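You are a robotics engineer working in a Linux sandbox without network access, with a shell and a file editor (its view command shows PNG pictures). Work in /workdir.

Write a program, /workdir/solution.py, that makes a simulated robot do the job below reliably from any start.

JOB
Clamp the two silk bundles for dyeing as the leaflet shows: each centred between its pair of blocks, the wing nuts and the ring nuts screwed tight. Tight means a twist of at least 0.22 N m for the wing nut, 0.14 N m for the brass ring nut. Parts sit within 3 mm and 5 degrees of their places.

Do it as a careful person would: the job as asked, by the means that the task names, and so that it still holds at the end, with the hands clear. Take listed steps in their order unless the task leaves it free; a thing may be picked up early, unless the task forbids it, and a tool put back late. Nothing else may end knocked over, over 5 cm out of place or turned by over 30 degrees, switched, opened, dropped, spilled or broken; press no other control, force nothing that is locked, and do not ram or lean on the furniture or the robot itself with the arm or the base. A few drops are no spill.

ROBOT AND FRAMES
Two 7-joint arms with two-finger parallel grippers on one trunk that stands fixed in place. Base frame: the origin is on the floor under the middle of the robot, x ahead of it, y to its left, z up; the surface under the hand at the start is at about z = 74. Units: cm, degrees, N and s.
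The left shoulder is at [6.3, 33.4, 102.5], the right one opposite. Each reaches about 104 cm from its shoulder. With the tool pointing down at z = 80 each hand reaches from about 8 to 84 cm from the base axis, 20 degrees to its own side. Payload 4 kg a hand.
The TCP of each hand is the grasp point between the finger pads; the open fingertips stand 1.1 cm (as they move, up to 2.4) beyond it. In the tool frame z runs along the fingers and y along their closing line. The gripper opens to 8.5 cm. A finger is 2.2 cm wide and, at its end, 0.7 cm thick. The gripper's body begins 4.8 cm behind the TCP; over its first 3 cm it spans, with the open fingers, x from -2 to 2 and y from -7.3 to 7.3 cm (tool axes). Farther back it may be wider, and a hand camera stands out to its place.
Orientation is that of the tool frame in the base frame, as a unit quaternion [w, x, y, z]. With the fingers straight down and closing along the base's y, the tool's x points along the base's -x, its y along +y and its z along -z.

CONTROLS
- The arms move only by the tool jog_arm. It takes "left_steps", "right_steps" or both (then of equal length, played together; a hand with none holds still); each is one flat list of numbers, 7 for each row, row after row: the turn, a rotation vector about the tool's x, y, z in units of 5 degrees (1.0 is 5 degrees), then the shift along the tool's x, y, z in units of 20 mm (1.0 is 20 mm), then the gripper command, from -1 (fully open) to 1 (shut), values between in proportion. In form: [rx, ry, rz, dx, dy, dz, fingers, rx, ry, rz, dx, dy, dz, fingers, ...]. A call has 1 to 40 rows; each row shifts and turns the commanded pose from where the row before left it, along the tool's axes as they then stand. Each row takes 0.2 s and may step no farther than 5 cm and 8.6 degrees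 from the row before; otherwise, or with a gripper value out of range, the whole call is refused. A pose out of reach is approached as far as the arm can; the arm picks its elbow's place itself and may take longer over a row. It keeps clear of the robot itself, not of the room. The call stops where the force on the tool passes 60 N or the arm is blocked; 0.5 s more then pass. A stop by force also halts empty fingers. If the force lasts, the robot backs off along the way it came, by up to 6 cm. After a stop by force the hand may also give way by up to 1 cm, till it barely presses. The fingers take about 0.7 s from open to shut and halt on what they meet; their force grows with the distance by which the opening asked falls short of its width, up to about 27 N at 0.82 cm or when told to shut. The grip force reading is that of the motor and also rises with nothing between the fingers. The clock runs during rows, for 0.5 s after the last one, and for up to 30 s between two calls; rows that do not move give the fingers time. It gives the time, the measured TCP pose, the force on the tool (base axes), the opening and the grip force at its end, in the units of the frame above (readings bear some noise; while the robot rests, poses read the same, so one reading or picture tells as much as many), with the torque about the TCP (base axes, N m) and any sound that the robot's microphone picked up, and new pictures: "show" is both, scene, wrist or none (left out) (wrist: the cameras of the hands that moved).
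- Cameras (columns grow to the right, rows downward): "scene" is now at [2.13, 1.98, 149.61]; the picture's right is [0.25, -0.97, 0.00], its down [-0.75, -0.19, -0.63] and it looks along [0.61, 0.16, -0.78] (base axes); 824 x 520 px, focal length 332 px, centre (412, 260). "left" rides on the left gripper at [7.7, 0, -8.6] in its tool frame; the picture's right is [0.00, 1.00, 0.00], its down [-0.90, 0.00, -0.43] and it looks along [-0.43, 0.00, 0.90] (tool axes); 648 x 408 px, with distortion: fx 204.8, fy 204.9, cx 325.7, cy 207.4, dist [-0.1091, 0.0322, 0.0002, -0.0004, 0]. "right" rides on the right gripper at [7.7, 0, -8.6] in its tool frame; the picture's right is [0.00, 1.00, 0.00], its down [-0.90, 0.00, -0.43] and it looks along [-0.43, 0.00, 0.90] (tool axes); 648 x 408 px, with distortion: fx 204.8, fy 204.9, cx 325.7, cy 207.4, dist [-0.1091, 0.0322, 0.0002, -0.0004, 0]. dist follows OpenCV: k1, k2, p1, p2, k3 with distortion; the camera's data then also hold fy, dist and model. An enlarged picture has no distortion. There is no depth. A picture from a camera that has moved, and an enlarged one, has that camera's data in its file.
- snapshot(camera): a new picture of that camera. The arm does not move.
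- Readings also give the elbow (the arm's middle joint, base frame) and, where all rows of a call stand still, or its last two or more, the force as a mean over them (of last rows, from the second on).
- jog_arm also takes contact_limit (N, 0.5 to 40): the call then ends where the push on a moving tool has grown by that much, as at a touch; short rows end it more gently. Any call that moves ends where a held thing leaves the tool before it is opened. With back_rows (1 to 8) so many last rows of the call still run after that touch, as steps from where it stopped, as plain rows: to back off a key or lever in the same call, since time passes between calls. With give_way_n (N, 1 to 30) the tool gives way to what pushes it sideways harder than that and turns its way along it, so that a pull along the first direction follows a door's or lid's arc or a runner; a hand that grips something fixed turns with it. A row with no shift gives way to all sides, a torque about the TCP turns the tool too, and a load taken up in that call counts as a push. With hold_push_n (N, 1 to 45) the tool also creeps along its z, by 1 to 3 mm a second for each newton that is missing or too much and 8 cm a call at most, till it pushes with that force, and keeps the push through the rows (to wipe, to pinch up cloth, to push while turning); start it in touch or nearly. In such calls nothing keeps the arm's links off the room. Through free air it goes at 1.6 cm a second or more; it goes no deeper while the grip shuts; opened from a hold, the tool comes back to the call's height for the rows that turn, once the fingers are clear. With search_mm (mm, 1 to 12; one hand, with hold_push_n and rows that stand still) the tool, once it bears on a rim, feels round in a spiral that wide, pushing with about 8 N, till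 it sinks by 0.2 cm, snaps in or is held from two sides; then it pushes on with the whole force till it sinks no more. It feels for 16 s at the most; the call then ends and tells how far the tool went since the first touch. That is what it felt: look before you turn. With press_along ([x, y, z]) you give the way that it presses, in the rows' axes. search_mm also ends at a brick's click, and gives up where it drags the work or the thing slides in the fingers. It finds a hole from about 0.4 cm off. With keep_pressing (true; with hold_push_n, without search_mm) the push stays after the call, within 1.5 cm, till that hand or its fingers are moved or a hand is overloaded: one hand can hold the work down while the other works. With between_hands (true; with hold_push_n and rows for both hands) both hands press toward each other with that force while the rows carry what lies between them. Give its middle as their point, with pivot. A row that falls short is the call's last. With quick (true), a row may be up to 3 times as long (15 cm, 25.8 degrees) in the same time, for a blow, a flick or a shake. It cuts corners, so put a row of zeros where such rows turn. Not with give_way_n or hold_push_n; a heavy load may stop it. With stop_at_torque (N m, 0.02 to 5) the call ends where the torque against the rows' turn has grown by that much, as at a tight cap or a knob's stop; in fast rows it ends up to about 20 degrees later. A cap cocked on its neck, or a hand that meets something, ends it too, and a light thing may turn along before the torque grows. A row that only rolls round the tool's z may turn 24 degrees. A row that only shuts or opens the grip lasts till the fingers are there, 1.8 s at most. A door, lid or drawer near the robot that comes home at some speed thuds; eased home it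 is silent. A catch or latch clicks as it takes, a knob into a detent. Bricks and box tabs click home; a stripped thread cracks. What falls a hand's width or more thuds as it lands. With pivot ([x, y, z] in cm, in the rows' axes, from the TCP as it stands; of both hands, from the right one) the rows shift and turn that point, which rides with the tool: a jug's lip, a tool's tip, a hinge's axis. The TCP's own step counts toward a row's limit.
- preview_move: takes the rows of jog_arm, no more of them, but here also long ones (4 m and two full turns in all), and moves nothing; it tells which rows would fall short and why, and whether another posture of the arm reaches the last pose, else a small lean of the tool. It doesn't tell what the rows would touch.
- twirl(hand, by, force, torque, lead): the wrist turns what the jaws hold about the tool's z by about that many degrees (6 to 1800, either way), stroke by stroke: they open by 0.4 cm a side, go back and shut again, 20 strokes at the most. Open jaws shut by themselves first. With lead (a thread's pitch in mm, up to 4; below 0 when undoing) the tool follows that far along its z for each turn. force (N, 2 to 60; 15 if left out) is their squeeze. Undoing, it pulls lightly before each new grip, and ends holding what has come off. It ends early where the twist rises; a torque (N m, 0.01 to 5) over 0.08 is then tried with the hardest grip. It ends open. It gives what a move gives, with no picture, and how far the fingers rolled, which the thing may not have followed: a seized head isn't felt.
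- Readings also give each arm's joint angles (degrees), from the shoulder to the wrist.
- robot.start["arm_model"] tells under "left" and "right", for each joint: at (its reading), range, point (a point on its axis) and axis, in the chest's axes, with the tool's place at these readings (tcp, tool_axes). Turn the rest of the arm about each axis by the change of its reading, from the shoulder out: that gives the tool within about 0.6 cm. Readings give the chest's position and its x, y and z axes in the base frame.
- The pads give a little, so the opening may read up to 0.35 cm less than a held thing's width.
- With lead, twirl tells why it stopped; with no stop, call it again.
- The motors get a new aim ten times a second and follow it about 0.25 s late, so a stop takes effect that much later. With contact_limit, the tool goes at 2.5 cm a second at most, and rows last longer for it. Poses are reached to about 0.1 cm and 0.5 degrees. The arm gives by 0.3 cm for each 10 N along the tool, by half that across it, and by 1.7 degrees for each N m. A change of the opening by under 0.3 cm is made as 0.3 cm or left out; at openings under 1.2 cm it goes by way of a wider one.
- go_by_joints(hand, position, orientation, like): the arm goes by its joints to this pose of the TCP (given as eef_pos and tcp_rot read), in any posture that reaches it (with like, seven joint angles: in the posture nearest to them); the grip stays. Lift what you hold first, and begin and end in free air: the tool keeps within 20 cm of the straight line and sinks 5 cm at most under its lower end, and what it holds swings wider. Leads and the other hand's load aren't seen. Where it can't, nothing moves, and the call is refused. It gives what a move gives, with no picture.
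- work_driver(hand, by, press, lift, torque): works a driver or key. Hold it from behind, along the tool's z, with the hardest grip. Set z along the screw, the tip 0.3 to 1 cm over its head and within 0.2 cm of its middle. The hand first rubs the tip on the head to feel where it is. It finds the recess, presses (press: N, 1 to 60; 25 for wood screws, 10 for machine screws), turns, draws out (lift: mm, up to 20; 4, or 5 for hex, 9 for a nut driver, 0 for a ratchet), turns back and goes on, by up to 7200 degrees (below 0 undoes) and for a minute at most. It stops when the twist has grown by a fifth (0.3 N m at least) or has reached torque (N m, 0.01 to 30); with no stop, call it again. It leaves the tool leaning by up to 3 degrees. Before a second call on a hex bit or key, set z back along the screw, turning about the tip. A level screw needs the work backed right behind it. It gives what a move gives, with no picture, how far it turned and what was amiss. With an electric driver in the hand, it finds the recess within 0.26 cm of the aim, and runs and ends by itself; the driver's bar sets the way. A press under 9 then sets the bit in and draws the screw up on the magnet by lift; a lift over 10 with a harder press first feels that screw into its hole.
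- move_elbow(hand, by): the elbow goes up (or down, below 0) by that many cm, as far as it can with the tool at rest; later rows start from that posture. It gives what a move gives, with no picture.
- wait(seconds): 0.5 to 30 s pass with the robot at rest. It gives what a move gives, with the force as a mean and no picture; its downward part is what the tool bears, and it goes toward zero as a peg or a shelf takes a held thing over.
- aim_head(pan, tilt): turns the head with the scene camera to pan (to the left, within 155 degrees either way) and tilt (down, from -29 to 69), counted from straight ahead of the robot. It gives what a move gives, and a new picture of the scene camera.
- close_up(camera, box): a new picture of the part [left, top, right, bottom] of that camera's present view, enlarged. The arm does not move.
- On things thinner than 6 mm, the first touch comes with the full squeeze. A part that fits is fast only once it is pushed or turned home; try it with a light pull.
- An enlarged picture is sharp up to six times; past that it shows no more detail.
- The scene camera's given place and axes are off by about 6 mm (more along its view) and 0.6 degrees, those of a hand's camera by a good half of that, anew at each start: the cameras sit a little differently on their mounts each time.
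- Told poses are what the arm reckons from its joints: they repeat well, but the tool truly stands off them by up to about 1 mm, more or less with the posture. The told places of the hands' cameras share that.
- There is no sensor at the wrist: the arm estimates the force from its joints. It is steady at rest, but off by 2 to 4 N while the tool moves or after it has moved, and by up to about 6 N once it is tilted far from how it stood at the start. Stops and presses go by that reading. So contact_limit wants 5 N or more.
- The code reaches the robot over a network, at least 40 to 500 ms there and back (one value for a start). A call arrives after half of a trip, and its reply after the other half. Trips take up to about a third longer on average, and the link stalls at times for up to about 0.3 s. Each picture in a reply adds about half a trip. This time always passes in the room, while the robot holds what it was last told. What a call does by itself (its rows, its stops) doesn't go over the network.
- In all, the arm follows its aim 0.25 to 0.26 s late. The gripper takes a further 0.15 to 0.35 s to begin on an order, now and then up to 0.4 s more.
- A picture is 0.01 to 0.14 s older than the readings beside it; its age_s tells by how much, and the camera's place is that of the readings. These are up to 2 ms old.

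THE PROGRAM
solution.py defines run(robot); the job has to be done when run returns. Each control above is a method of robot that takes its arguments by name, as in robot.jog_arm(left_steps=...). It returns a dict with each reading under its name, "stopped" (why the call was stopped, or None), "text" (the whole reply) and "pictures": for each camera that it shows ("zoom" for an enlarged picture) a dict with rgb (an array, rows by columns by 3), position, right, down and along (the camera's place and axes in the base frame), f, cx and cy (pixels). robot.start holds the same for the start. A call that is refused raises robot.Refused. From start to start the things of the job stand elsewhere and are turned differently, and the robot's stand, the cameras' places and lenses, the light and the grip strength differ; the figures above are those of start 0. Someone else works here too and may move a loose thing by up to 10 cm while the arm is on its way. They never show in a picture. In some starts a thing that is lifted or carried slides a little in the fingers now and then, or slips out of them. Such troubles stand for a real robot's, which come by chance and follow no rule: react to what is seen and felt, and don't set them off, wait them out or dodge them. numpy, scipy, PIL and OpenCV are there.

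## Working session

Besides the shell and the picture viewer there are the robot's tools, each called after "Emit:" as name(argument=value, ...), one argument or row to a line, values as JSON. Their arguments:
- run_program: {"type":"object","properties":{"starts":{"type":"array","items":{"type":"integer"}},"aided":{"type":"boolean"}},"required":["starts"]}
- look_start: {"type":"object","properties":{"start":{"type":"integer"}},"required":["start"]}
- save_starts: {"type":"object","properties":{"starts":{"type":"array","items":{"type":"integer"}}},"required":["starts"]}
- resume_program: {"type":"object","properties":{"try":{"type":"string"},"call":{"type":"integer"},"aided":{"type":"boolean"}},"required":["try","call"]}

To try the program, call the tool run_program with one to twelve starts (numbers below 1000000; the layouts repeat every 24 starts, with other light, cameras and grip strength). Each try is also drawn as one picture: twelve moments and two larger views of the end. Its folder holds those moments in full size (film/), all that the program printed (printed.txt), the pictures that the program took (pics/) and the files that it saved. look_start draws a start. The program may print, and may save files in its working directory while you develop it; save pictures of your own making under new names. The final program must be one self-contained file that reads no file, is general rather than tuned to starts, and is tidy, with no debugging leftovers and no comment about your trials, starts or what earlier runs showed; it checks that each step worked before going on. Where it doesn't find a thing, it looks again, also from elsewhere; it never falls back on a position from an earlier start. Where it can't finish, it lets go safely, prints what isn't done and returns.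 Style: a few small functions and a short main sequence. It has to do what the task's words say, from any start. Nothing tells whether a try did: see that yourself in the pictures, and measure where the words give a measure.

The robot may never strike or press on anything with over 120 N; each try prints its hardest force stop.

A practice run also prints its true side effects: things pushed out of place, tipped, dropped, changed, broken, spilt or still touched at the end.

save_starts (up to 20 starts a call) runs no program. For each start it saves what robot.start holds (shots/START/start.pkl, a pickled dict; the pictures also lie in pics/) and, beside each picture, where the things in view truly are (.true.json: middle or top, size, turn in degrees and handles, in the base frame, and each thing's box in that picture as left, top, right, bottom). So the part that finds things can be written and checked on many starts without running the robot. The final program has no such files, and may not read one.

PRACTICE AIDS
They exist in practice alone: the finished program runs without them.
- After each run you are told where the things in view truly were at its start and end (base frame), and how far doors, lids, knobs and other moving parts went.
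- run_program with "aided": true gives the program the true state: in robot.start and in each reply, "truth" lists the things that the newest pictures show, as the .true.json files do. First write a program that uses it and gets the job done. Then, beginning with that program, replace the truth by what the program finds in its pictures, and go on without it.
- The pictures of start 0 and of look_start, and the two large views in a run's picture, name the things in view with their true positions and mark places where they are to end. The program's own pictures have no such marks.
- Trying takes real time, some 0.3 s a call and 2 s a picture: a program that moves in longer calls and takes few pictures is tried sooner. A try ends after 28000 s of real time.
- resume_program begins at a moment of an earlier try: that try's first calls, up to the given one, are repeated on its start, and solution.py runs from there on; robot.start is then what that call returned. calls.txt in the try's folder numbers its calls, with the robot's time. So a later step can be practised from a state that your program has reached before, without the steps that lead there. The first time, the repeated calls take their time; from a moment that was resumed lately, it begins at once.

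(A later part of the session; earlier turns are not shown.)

```bash
cd /workdir; ls dev; cat dev/build.sh; wc -l dev/p*.py; cat dev/p1*.py dev/p2*.py dev/p3*.py
```

```text
bak1
build.sh
debug.py
e1.py
e10.py
e11.py
e2.py
e3.py
e4.py
e5.py
e6.py
e7.py
e8.py
e9.py
lg.sh
lib0.py
m1.py
mont.py
o1.py
o2.py
p1_geometry.py
p2_vision.py
p3_search.py
p4_arm.py
p5_bench.py
p6_plan.py
p7_carry.py
p8_nuts.py
p9_job.py
raw.py
res.sh
sub.py
t1.py
t10.py
t11.py
t12.py
t13.py
t14.py
t15.py
t2.py
t3.py
t4.py
t5.py
t6.py
t7.py
t8.py
t9.py
#!/bin/sh
# ./dev/build.sh [extra dev files...]  -> solution.py
cd /workdir && cat dev/p[1-9]_*.py "$@" > solution.py && python3 -m py_compile solution.py && wc -l solution.py
  242 dev/p1_geometry.py
  178 dev/p2_vision.py
  113 dev/p3_search.py
  179 dev/p4_arm.py
  206 dev/p5_bench.py
  168 dev/p6_plan.py
  169 dev/p7_carry.py
  191 dev/p8_nuts.py
  167 dev/p9_job.py
 1613 total
"""Builds the silk dyeing clamp of the leaflet with two arms.

The head camera finds the parts; the hand cameras, calibrated on their own fingers, measure each
part before it is gripped, while it is held and after it is laid down. Lengths are in cm, angles in
degrees and poses are 4 x 4 matrices. A part's frame is at the middle of its underside, x lengthwise.
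"""
import contextlib
import copy
import itertools
from collections import Counter
from dataclasses import dataclass, replace
from functools import cached_property, lru_cache

import cv2
import numpy as np
from numpy.linalg import inv, norm
from scipy.ndimage import maximum_filter
from scipy.spatial.transform import Rotation


# ---------------------------------------------------------------- geometry

def shift(x=0.0, y=0.0, z=0.0):
    pose = np.eye(4)
    pose[:3, 3] = x, y, z
    return pose


def turn(x=0.0, y=0.0, z=0.0):
    pose = np.eye(4)
    pose[:3, :3] = Rotation.from_rotvec([x, y, z], degrees=True).as_matrix()
    return pose


def apply(pose, points):
    return np.asarray(points, float) @ pose[:3, :3].T + pose[:3, 3]


def unit(vectors):
    return vectors / (norm(vectors, axis=-1, keepdims=True) + 1e-12)


def wrap(angle, period=360):
    return (angle + period / 2) % period - period / 2


def bearing(vector):
    return np.degrees(np.arctan2(vector[1], vector[0]))


def heading(pose):
    return bearing(pose[:3, 0])


def tilt(pose):
    return np.degrees(np.arccos(np.clip(pose[2, 2], -1, 1)))


def levelled(pose):
    return shift(*pose[:3, 3]) @ turn(z=heading(pose))


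def gap(one, other):
    return norm(one[:3, 3] - other[:3, 3])


def rotation_of(pose):
    return Rotation.from_matrix(pose[:3, :3]).as_rotvec(degrees=True)


def pointing_down(position, yaw, lean=0.0):
    """Tool pose with the camera's side toward yaw; lean swings the fingertips to that side."""
    return shift(*position) @ turn(z=yaw) @ turn(x=180) @ turn(y=lean)


# ---------------------------------------------------------------- shapes of the parts

class Shape:
    """A surface made of lofts, each a stack of closed rings of points, and its edges."""

    def __init__(self, *lofts, marks=()):
        edges, triangles = [], []
        for rings in lofts:
            after = np.roll(rings, -1, axis=1)
            normals = unit(np.cross(after[1:] - rings[:-1], rings[1:] - after[:-1]))
            padded = np.concatenate([normals[:1], normals, normals[-1:]])
            edges.append(np.stack([rings, after, padded[:-1], padded[1:]], 2).reshape(-1, 4, 3))
            edges.append(np.stack([rings[:-1], rings[1:], normals, np.roll(normals, 1, 1)], 2).reshape(-1, 4, 3))
            for corner in after[:-1], rings[1:]:
                triangles.append(np.stack([rings[:-1], corner, after[1:]], 2).reshape(-1, 3, 3))
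        for ring in marks:
            edges.append(np.stack([ring, np.roll(ring, -1, 0), 0 * ring + [0, 0, 1], 0 * ring], 1))
        edges = np.concatenate(edges)
        self.edges = edges[norm(edges[:, 1] - edges[:, 0], axis=1) > 1e-6]
        self.sharp = (self.edges[:, 2] * self.edges[:, 3]).sum(1) < 0.8
        self.triangles = np.concatenate(triangles)
        self.corners = self.edges[:, 0]
        self.height, self.radius = self.corners[:, 2].max(), norm(self.corners[:, :2], axis=1).max()

    def outline(self, eye, spacing):
        """Points and directions along the creases and silhouettes that face an eye."""
        facing = ((eye - self.edges[:, :1]) * self.edges[:, 2:]).sum(2) > 0
        return sample_edges(self.edges[(facing[:, 0] != facing[:, 1]) | (self.sharp & facing.any(1))], spacing)


def sample_edges(edges, spacing):
    spans = edges[:, 1] - edges[:, 0]
    ends = np.cumsum(norm(spans, axis=1))
    along = np.arange(spacing / 2, ends[-1], spacing)
    index = np.searchsorted(ends, along)
    directions = unit(spans[index])
    return edges[index, 1] - directions * (ends[index] - along)[:, None], directions


def hidden(eye, points, triangles):
    """Which points lie behind one of the triangles as seen from the eye."""
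    rays, (a, b, c) = points - eye, (triangles - eye).transpose(1, 0, 2)
    volume = (a * np.cross(b, c)).sum(1)
    weights = [rays @ (np.cross(p, q) * np.sign(volume)[:, None]).T for p, q in ((a, b), (b, c), (c, a))]
    beyond = sum(weights) * (1 - 0.15 / norm(rays, axis=1))[:, None] > np.abs(volume) + 1e-6
    return (beyond & (weights[0] > 0) & (weights[1] > 0) & (weights[2] > 0)).any(1)


def lathe(*profile, sides=24):
    angles = np.arange(sides) * 2 * np.pi / sides
    return np.array([np.c_[r * np.cos(angles), r * np.sin(angles), np.full(sides, z)] for r, z in profile])


def prism(polygon, low, high):
    polygon = np.array(polygon, float)
    middle = 0 * polygon + polygon.mean(0)
    layers = (middle, low), (polygon, low), (polygon, high), (middle, high)
    return np.array([np.c_[ring, np.full(len(ring), z)] for ring, z in layers])


def slab(length, width, height):
    return prism(np.array([(-1, -1), (1, -1), (1, 1), (-1, 1)]) * [length / 2, width / 2], 0, height)


def circle(radius, z, x=0.0):
    return lathe((radius, z))[0] + [x, 0, 0]


def disc(radius, height, sides=24):
    return lathe((0, 0), (radius, 0), (radius, height), (0, height), sides=sides)


def fingertip(opening):
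    """How far the fingertips stand beyond the TCP."""
    return np.sqrt(5.715 ** 2 - (opening / 2 - 0.6) ** 2) - 3.315


def finger_pads(opening):
    """Both pads in the tool's frame, each a layer of rubber on a plate with round corners."""
    arc = [(0.6 + 0.5 * np.sin(a), 0.5 - 0.5 * np.cos(a)) for a in np.linspace(0, np.pi / 2, 6)]
    outline = arc + [(1.1, 3.75), (-1.1, 3.75)] + [(-x, y) for x, y in arc[::-1]]
    pad = shift(y=opening / 2 + 0.025, z=fingertip(opening)) @ turn(x=-90)
    return Shape(*[apply(turn(z=side) @ pad, prism(outline, *layer))
                   for side in (0, 180) for layer in ((0, 0.15), (0.15, 0.66))])


@dataclass(eq=False)
class Kind:
    name: str
    shape: Shape
    tint: complex            # saturation and hue, as length and angle
    clarity: float           # share of its edges that a picture usually shows
    period: int              # turn after which it looks the same; 0 for round things
    grips: tuple = ()        # the first is the proper one
    let_go: float = 0.1      # height over its place at which it is first let go
    tight: float = 0.0       # the least twist for a nut, N m

    @property
    def spins(self):
        return [turn(z=angle) for angle in range(0, 360, self.period or 15)]


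@dataclass(eq=False)
class Grip:
    width: float             # between the fingers
    tips: float              # height of the fingertips over the part's underside
    offsets: tuple = (0,)    # places along the part where it may be taken
    leans: tuple = (0, 5, -5, 10, -10, 14, 18, -18, 24, 32)
    yaw: float = 0.0         # 0 closes across the part, 90 along it


@dataclass(eq=False)
class Part:
    kind: Kind
    pose: np.ndarray
    screwed: float = 0.0     # how far a nut has been turned on its rod

    @property
    def corners(self):
        return apply(self.pose, self.kind.shape.corners)

    @property
    def centre(self):
        return apply(self.pose, [0, 0, self.kind.shape.height / 2])

    @property
    def triangles(self):
        return apply(self.pose, self.kind.shape.triangles)


MAT, MAT_THICKNESS, RAIL = np.array([16.0, 34.0]), 0.87, 0.8    # half depth and width; the washers lie on rails
CARD = (18, -21, -1), (18, 21, -1), (24, 21, 26), (24, -21, 26)    # the leaflet, in the mat's frame
ROD_X, ROD_TOP, PLATE, PITCH = 7.55, 15.65, 1.8, 0.125
ROD = lathe((0.38, PLATE), (0.38, ROD_TOP - 0.1), (0.3, ROD_TOP), (0, ROD_TOP), sides=16)
WING = apply(turn(x=90), prism([(0.61, 0.11), (1.02, 0.11), (2.01, 1.18), (1.94, 1.8), (1.27, 1.83),
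                                (1.08, 1.73), (0.61, 1.05)], -0.19, 0.19))
COLLAR = lathe((0, 0), (0.96, 0), (0.96, 1.11), (0.58, 1.41), (0, 1.41))
EYE = apply(shift(z=2.55) @ turn(x=90),
            lathe(*[(1.21 + 0.36 * np.cos(a), 0.36 * np.sin(a)) for a in np.linspace(0.3, 0.3 + 2 * np.pi, 13)]))
BUNDLE, SQUASH = Shape(slab(7.87, 5.7, 1.8)), 0.91    # a grip narrows the silk

BASE = Kind("clamp base", Shape(slab(20, 10, PLATE), ROD + [ROD_X, 0, 0], ROD - [ROD_X, 0, 0],
                                marks=[circle(2.65, PLATE), circle(2.86, PLATE)]), 0.03 + 0.03j, 0.45, 180)
RED = Kind("red block", Shape(disc(2.6, 1.0, 48)), 0.77 + 0.07j, 0.6, 0, (Grip(5.2, 0.25),))
YELLOW = Kind("yellow block", Shape(slab(4.6, 4.6, 1.0)), 0.56 + 0.57j, 0.6, 90, (Grip(4.6, 0.25),))
CREAM = Kind("cream bundle", BUNDLE, 0.16 + 0.15j, 0.55, 180,
             (Grip(5.4, 0.6, (0, 1, -1, 1.8, 2.5)), Grip(7.6, 0.6, yaw=90)))
PINK = Kind("pink bundle", BUNDLE, 0.3 + 0.01j, 0.52, 180, CREAM.grips)
BAR = Kind("clamp bar", Shape(slab(19, 5, 1.2), marks=[circle(0.5, 1.2, x) for x in (-ROD_X, ROD_X)]),
           0.34 + 0.23j, 0.55, 180, (Grip(5.0, 0.25, (0, 1, -1, 2, -2)),))
WASHER = Kind("washer", Shape(disc(1.215, 0.3), marks=[circle(0.445, 0.3)]), 0j, 0.33, 0,
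              (Grip(2.4, -0.35), Grip(2.4, -0.1, leans=(0, 5, 10))), 0.5)
WING_NUT = Kind("wing nut", Shape(disc(0.81, 1.03), WING, apply(turn(z=180), WING), marks=[circle(0.43, 1.03)]),
                0j, 0.26, 180, (Grip(1.6, 0.3), Grip(4.0, 0.5, yaw=90)), 0.7, 0.22)
RING_NUT = Kind("ring nut", Shape(COLLAR, EYE), 0.55 + 0.5j, 0.47, 180,
                (Grip(0.7, 1.8), Grip(3.1, 1.8, yaw=90)), 0.7, 0.14)
WASHER_RAIL = Kind("rail", Shape(slab(5.4, 0.6, RAIL)), 0j, 0.0, 180)
BOARD = Kind("mat", Shape(slab(*2 * MAT, MAT_THICKNESS) - [0, 0, MAT_THICKNESS]), 0j, 0.0, 180)
NUTS = WING_NUT, RING_NUT
HARDWARE = WASHER, *NUTS
ON_RODS = BAR, *HARDWARE

# The leaflet's order, with each part's place on the base.
LEAFLET = [(kind, shift(z=z)) for kind, z in ((RED, 1.8), (CREAM, 2.8), (RED, 4.6), (BAR, 5.6),
                                              (YELLOW, 6.8), (PINK, 7.8), (YELLOW, 9.55), (BAR, 10.55))]
LEAFLET += [(kind, shift(x, 0, z)) for kind, z in ((WASHER, 11.76), (WING_NUT, 12.06), (RING_NUT, 14.73))
            for x in (-ROD_X, ROD_X)]


# ---------------------------------------------------------------- fitting shapes to pictures

def camera_pose(picture):
    pose = shift(*picture["position"])
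    pose[:3, :3] = Rotation.from_matrix(np.c_[picture["right"], picture["down"], picture["along"]]).as_matrix()
    return pose


def gradients(rgb):
    smooth = cv2.GaussianBlur(np.sqrt(rgb.astype(np.float32) + 10) * 22, (0, 0), 1.0)
    return cv2.Sobel(smooth, -1, 1, 0) / 8, cv2.Sobel(smooth, -1, 0, 1) / 8


def edge_directions(gx, gy):
    """Per pixel, the edge normal at twice its angle; its length is near 1 on any clear edge."""
    xx, yy, xy = (gx * gx).mean(2), (gy * gy).mean(2), (gx * gy).mean(2)
    return np.dstack([xx - yy, 2 * xy]) / (cv2.dilate(xx + yy, np.ones((5, 5))) + 9)[..., None]


def doubled(normals):
    return np.stack([normals[:, 0] ** 2 - normals[:, 1] ** 2, 2 * normals[:, 0] * normals[:, 1]], 1)


def lookup(image, pixels):
    return cv2.remap(image, pixels.astype(np.float32), None, cv2.INTER_LINEAR)


class View:
    """A picture without distortion and the pose of its camera."""

    def __init__(self, picture, correction=np.eye(4)):
        self.rgb, self.f, self.centre = picture["rgb"], picture["f"], np.array([picture["cx"], picture["cy"]]) - 0.5
        self.size = np.array(self.rgb.shape[1::-1])
        self.pose = camera_pose(picture) @ correction
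        self.cover = []    # triangles of what rides with the camera and blocks its sight

    @cached_property
    def gradients(self):
        return gradients(self.rgb)

    @cached_property
    def directions(self):
        return edge_directions(*self.gradients)

    def project(self, points):
        local = apply(inv(self.pose), points)
        return self.f * local[..., :2] / np.maximum(local[..., 2:], 0.1) + self.centre

    def on_plane(self, pixels, z):
        flat = (np.asarray(pixels) - self.centre) / self.f
        rays = flat @ self.pose[:3, :2].T + self.pose[:3, 2]
        return self.pose[:3, 3] + rays * (z - self.pose[2, 3]) / rays[..., 2:]

    def shows(self, points):
        pixels = self.project(points)
        return ((pixels > 4) & (pixels < self.size - 5)).all(-1)

    def normals(self, pose, points, directions):
        along = unit(self.project(apply(pose, points + 0.01 * directions)) - self.project(apply(pose, points)))
        return along[:, ::-1] * [1, -1]

    def edges_of(self, shape, pose, cover=()):
        """The shape's edge points in plain sight, in its own frame; cover lists triangles in front of it."""
        eye = apply(inv(pose), self.pose[:3, 3])
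        points, directions = shape.outline(eye, 0.02)
        pixels = self.project(apply(pose, points))
        lengths = norm(self.project(apply(pose, points + 0.02 * directions)) - pixels, axis=1)
        lengths = np.cumsum(lengths * self.shows(apply(pose, points)))
        chosen = np.flatnonzero(np.diff(lengths // max(2.0, lengths[-1] / 400)))
        triangles = np.concatenate([shape.triangles] + [apply(inv(pose), t) for t in (*self.cover, *cover)])
        chosen = chosen[~hidden(eye, points[chosen], triangles)]
        return points[chosen], directions[chosen]

    def overlooking(self, parts, mat):
        """A copy without the edges of these parts, of the fingers and of the leaflet behind the mat."""
        mask = np.ones((*self.rgb.shape[:2], 1), np.float32)
        for point in np.concatenate([apply(p.pose, self.edges_of(p.kind.shape, p.pose)[0]) for p in parts]):
            reach = int(0.35 * self.f / norm(point - self.pose[:3, 3]) + 0.8)
            cv2.circle(mask, np.round(self.project(point)).astype(int).tolist(), reach, 0, -1)
        for polygon in itertools.chain([apply(mat, CARD)], *self.cover):
            cv2.fillConvexPoly(mask, np.round(self.project(polygon)).astype(np.int32), 0)
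        view = copy.copy(self)
        view.gradients, view.directions = [gradient * mask for gradient in self.gradients], self.directions * mask
        return view

    def edge_offsets(self, pixels, normals, reach):
        """How far along each normal the best edge of that direction lies; NaN where there is none."""
        steps = np.arange(-reach - 1, reach + 1.1, 0.5)
        gx, gy = (lookup(g, pixels[:, None] + steps[:, None] * normals[:, None]) for g in self.gradients)
        nx, ny = normals.T[:, :, None, None]
        across, along = (np.sqrt((g ** 2).mean(2)) for g in (gx * nx + gy * ny, gx * ny - gy * nx))
        before, here, after = across[:, :-4], across[:, 2:-2], across[:, 4:]
        peaks = (here >= across[:, 1:-3]) & (here >= across[:, 3:-1]) & (here > 1.3) & (here > 2 * along[:, 2:-2])
        merit = peaks * np.sqrt(here) / (1 + (1.5 * steps[2:-2] / reach) ** 2)
        places = steps[2:-2] + np.clip((after - before) / np.maximum(4 * here - 2 * before - 2 * after, 1e-6), -.5, .5)
        return np.where(merit.any(1), places[np.arange(len(pixels)), merit.argmax(1)], np.nan)


class Fit:
    """The pose near a guess at which a shape's edges match those in the views.

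    spread tells how far the guess may be off, in three shifts and three turns along the axes of
    frame. support, up to 1, tells how much of the expected edges the views show.
    """

    def __init__(self, views, shape, guess, spread, frame=None, cover=(), tries=3):
        self.views, self.shape, self.cover, self.spread = views, shape, cover, np.array(spread, float)
        self.frame = shift(*guess[:3, 3]) if frame is None else frame
        self.local = inv(self.frame) @ guess
        self.pose, self.support = guess, 0.0
        if sum(len(points) for _, points, _ in self.edges(np.zeros(6))) >= 25:
            starts = [np.zeros(6)] + [self.search(np.random.default_rng(seed)) for seed in range(tries)]
            self.support, best = max((self.refine(start) for start in starts), key=lambda result: result[0])
            self.pose = self.poses(best)[0]

    def poses(self, moves):
        moves = np.atleast_2d(moves) * self.spread
        poses = np.tile(np.eye(4), (len(moves), 1, 1))
        poses[:, :3, :3], poses[:, :3, 3] = Rotation.from_rotvec(moves[:, 3:], degrees=True).as_matrix(), moves[:, :3]
        return self.frame @ poses @ self.local

    def edges(self, move):
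        found = [(view, *view.edges_of(self.shape, self.poses(move)[0], self.cover)) for view in self.views]
        return [entry for entry in found if len(entry[1])]

    def pixels(self, view, points, moves):
        poses = self.poses(moves)
        return view.project(points @ poses[:, :3, :3].transpose(0, 2, 1) + poses[:, None, :3, 3])

    def agreement(self, edges, moves, typical, least_blur):
        """For each move, how much of the edges the views show; edges of a rare direction count more."""
        total, weight = np.zeros(len(moves)), 1e-9
        for view, points, directions in edges:
            every = np.s_[::len(points) * len(moves) // 60000 + 1]
            pixels = self.pixels(view, points[every], moves)
            blur = np.clip(np.median(norm(pixels.std(0), axis=1)) / 6, least_blur, 10)
            wanted = doubled(view.normals(self.poses(typical)[0], points[every], directions[every]))
            weights = (np.maximum(wanted @ wanted.T, 0) ** 4).sum(1) ** -0.6
            found = lookup(cv2.GaussianBlur(view.directions, (0, 0), blur), pixels)
            total, weight = total + blur / least_blur * (found * wanted).sum(2) @ weights, weight + weights.sum()
        return total / weight

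    def search(self, random):
        """Narrows a cloud of trial poses on ever sharper edge maps."""
        moves = random.uniform(-1, 1, (1000, 6)) * (self.spread > 0)
        best = np.zeros(6)
        for stage in range(6):
            if stage % 2 == 0:
                edges = self.edges(best)
            elite = moves[np.argsort(-self.agreement(edges, moves, best, 1))[:25]]
            best = elite[0]
            a, b, c = elite[random.integers(0, 25, (3, 400))]
            moves = np.r_[elite, np.clip(a + 0.4 * (b - c), -1.2, 1.2)]
        return best

    def refine(self, move):
        """Pulls the edge points onto the nearest edges by robust least squares."""
        for reach in 5, 4, 3, 2, 2:
            if reach in (5, 3):
                edges = self.edges(move)
            if not edges:
                return 0.0, move
            slopes, offsets = [], []
            for view, points, directions in edges:
                normals = view.normals(self.poses(move)[0], points, directions)
                pixels = self.pixels(view, points, move + np.r_[np.zeros((1, 6)), 1e-3 * np.eye(6)])
                slopes.append(((pixels[1:] - pixels[0]) * normals).sum(2).T / 1e-3)
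                offsets.append(view.edge_offsets(pixels[0], normals, reach))
            slopes, offsets = np.concatenate(slopes), np.nan_to_num(np.concatenate(offsets), nan=1e6)
            step = np.zeros(6)
            for _ in range(4):
                weights = 1 / (1 + ((offsets - slopes @ step) * 2 / reach) ** 2) ** 2
                step = np.linalg.solve(slopes.T * weights @ slopes + 8 * np.eye(6),
                                       slopes.T * weights @ offsets - 8 * move)
            move = move + step
        return self.agreement(edges, [move], move, 0.5)[0], move


# ---------------------------------------------------------------- finding things

def tints(rgb):
    hsv = cv2.cvtColor(rgb.astype(np.float32) / 255, cv2.COLOR_RGB2HSV)
    return hsv[..., 1] * np.exp(1j * np.radians(hsv[..., 0]))


def likeness(tint, kind, glare=0.0):
    """From 0 to 1; glare tells how much a colour counts that is only half as strong."""
    plain, faded = (np.exp(-np.abs(t - kind.tint) ** 2 / (0.25 + 0.25 * abs(kind.tint)) ** 2) for t in (tint, 2 * tint))
    return np.maximum(plain, glare * faded)


def plan_view(view, middle, radius, cell):
    """The view redrawn as from above on the level of middle, and the place of each of its pixels."""
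    steps = np.arange(-int(radius / cell), int(radius / cell) + 1) * cell
    places = np.dstack(np.meshgrid(steps, steps, 0.0)) + middle
    return lookup(view.rgb, view.project(places)), places


def find_mat(view, middle):
    """The pose of the blue mat, x pointing away from the robot; None if it is not in view."""
    image, places = plan_view(view, middle, 80, 0.3)
    blue = (tints(cv2.blur(image, (3, 3))) * np.exp(-1j * np.radians(218))).real > 0.06
    count, labels = cv2.connectedComponents(blue.astype(np.uint8))
    for label in np.argsort(-np.bincount(labels[blue], minlength=count))[:min(3, count - 1)]:
        centre, sides, angle = cv2.minAreaRect(places[labels == label][:, :2].astype(np.float32))
        if np.allclose(sorted(sides), 2 * MAT, rtol=0.15):
            return shift(*centre, middle[2]) @ turn(z=wrap(angle + 90 * (sides[0] > sides[1]), 180))


def spot(view, kind, middle, radius, count):
    """The poses on the level of middle where edges and colour are most like a part of this kind."""
    cell, lift = np.clip(kind.shape.radius / 25, 0.1, 0.25), [0, 0, min(kind.shape.height, PLATE)]
    half = int((kind.shape.radius + 2) / cell)
    image, places = plan_view(view, middle + lift, radius + half * cell, cell)
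    edges = cv2.GaussianBlur(edge_directions(*gradients(image)), (0, 0), 1.3)
    poses = [turn(z=yaw) for yaw in np.arange(0, kind.period or 1, 180 * cell / kind.shape.radius)]
    scores = []
    for pose in poses:
        points, directions = view.edges_of(kind.shape, shift(*middle) @ pose)
        start, end = (view.on_plane(view.project(apply(pose, p) + middle), places[0, 0, 2])[:, :2] - middle[:2]
                      for p in (points, points + 0.01 * directions))
        within = np.abs(start).max(1) < half * cell
        columns, rows = np.round(start[within] / cell).astype(int).T + half
        template = np.zeros((2 * half + 1, 2 * half + 1, 2), np.float32)
        np.add.at(template, (rows, columns), -doubled(unit(end - start))[within] / max(len(rows), 1))
        scores.append(cv2.matchTemplate(edges, template, cv2.TM_CCORR))
    inner = np.s_[half:-half, half:-half]
    best = np.max(scores, 0) * (0.1 + cv2.blur(likeness(tints(image), kind), (19, 19))[inner])
    peaks = np.argwhere(best == maximum_filter(best, 19))
    return [shift(*places[inner][row, column] - lift) @ poses[np.argmax([score[row, column] for score in scores])]
            for row, column in peaks[np.argsort(-best[tuple(peaks.T)])[:count]]]


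def merit(view, kind, fit, glare=0.0):
    """How well edges and colour bear out a fit; about 1 for a part in plain sight."""
    mask = np.zeros(view.rgb.shape[:2], np.uint8)
    for triangle in np.round(view.project(apply(fit.pose, kind.shape.triangles))).astype(np.int32):
        cv2.fillConvexPoly(mask, triangle, 1)
    if not mask.any():
        return 0.0
    return fit.support / kind.clarity * np.quantile(likeness(tints(view.rgb[mask > 0][None]), kind, glare), 0.6)


def sightings(view, kind, middle, radius):
    """Likely parts of a kind round a point, as pairs of merit and part."""
    tip, yaw = 5 if kind is BAR else 1, 12 if kind.period else 0
    spread = [0.8, 0.8, 0.1 * tip, tip, tip, yaw] if kind is not BASE else [2, 2, 2, 1, 1, 4]
    fits = [Fit([view], kind.shape, guess, spread) for guess in spot(view, kind, middle, radius, 4)]
    found = [(merit(view, kind, fit), Part(kind, fit.pose)) for fit in fits]
    return [(score, part) for score, part in found if score > 0.6]


def strangers(views, kind, middle):
    """The points in space round middle at which the views agree best on edges of the kind's colour."""
    steps, size = np.arange(-22, 22, 0.5), min(norm([kind.shape.radius, kind.shape.height / 2]), 6)
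    points = np.stack(np.meshgrid(steps, steps, np.arange(0, ROD_TOP + 2, 0.5)), -1) + middle
    score = 0
    for view in views:
        edges = np.minimum(sum((gradient ** 2).mean(2) for gradient in view.gradients) / 60, 1)
        edges *= cv2.dilate(likeness(tints(cv2.blur(view.rgb, (3, 3))), kind, 0.8), np.ones((5, 5)))
        density = cv2.GaussianBlur(edges, (0, 0), 0.75 * size * view.f / norm(middle - view.pose[:3, 3]))
        score += np.sqrt(lookup(density, view.project(points).reshape(len(steps), -1, 2))).reshape(points.shape[:3])
    peaks = score == maximum_filter(score, (9, 9, 21))
    return points[peaks][np.argsort(-score[peaks])[:2]]


def fit_any_way_up(views, kind, centre):
    """The pose of a part near a point, whichever way it has come to rest."""
    def fit(pose, share):
        spread = share * np.r_[np.array([0.4, 0.4, 0.8]) * kind.shape.radius, 35, 35, 35]
        return Fit(views, kind.shape, pose, spread, shift(*Part(kind, pose).centre), tries=1)

    turns = [(0, 0, yaw) for yaw in range(0, kind.period or 1, 45)]
    turns += list(Rotation.random(60 if kind in NUTS else 24, 0).as_rotvec(degrees=True))
    fits = [fit(shift(*centre) @ turn(*angles) @ shift(z=-kind.shape.height / 2), 1.0) for angles in turns]
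    for count in 8, 3:
        fits = sorted(fits, key=lambda one: -one.support)[:count]
        fits += [fit(one.pose, 0.7) for one in fits]
    pose = max(fits, key=lambda one: one.support).pose
    return pose @ shift(z=kind.shape.height) @ turn(x=180) if tilt(pose) > 90 and kind not in NUTS else pose


def fit_at_rest(views, part, cover):
    """A closer fit of a part found any way up; it is taken to be level unless a slant fits clearly better."""
    pivot, shape, yaw = shift(*part.centre), part.kind.shape, 8 * (part.kind.period > 0)
    level = pivot @ turn(z=heading(part.pose)) @ shift(z=-shape.height / 2)
    slanted = Fit(views, shape, part.pose, [0.4, 0.4, 0.8, 15, 15, 15], pivot, cover)
    flat = Fit(views, shape, level, [0.4, 0.4, 0.8, 0, 0, yaw], pivot, cover)
    return slanted if slanted.support > 1.15 * flat.support else flat
```

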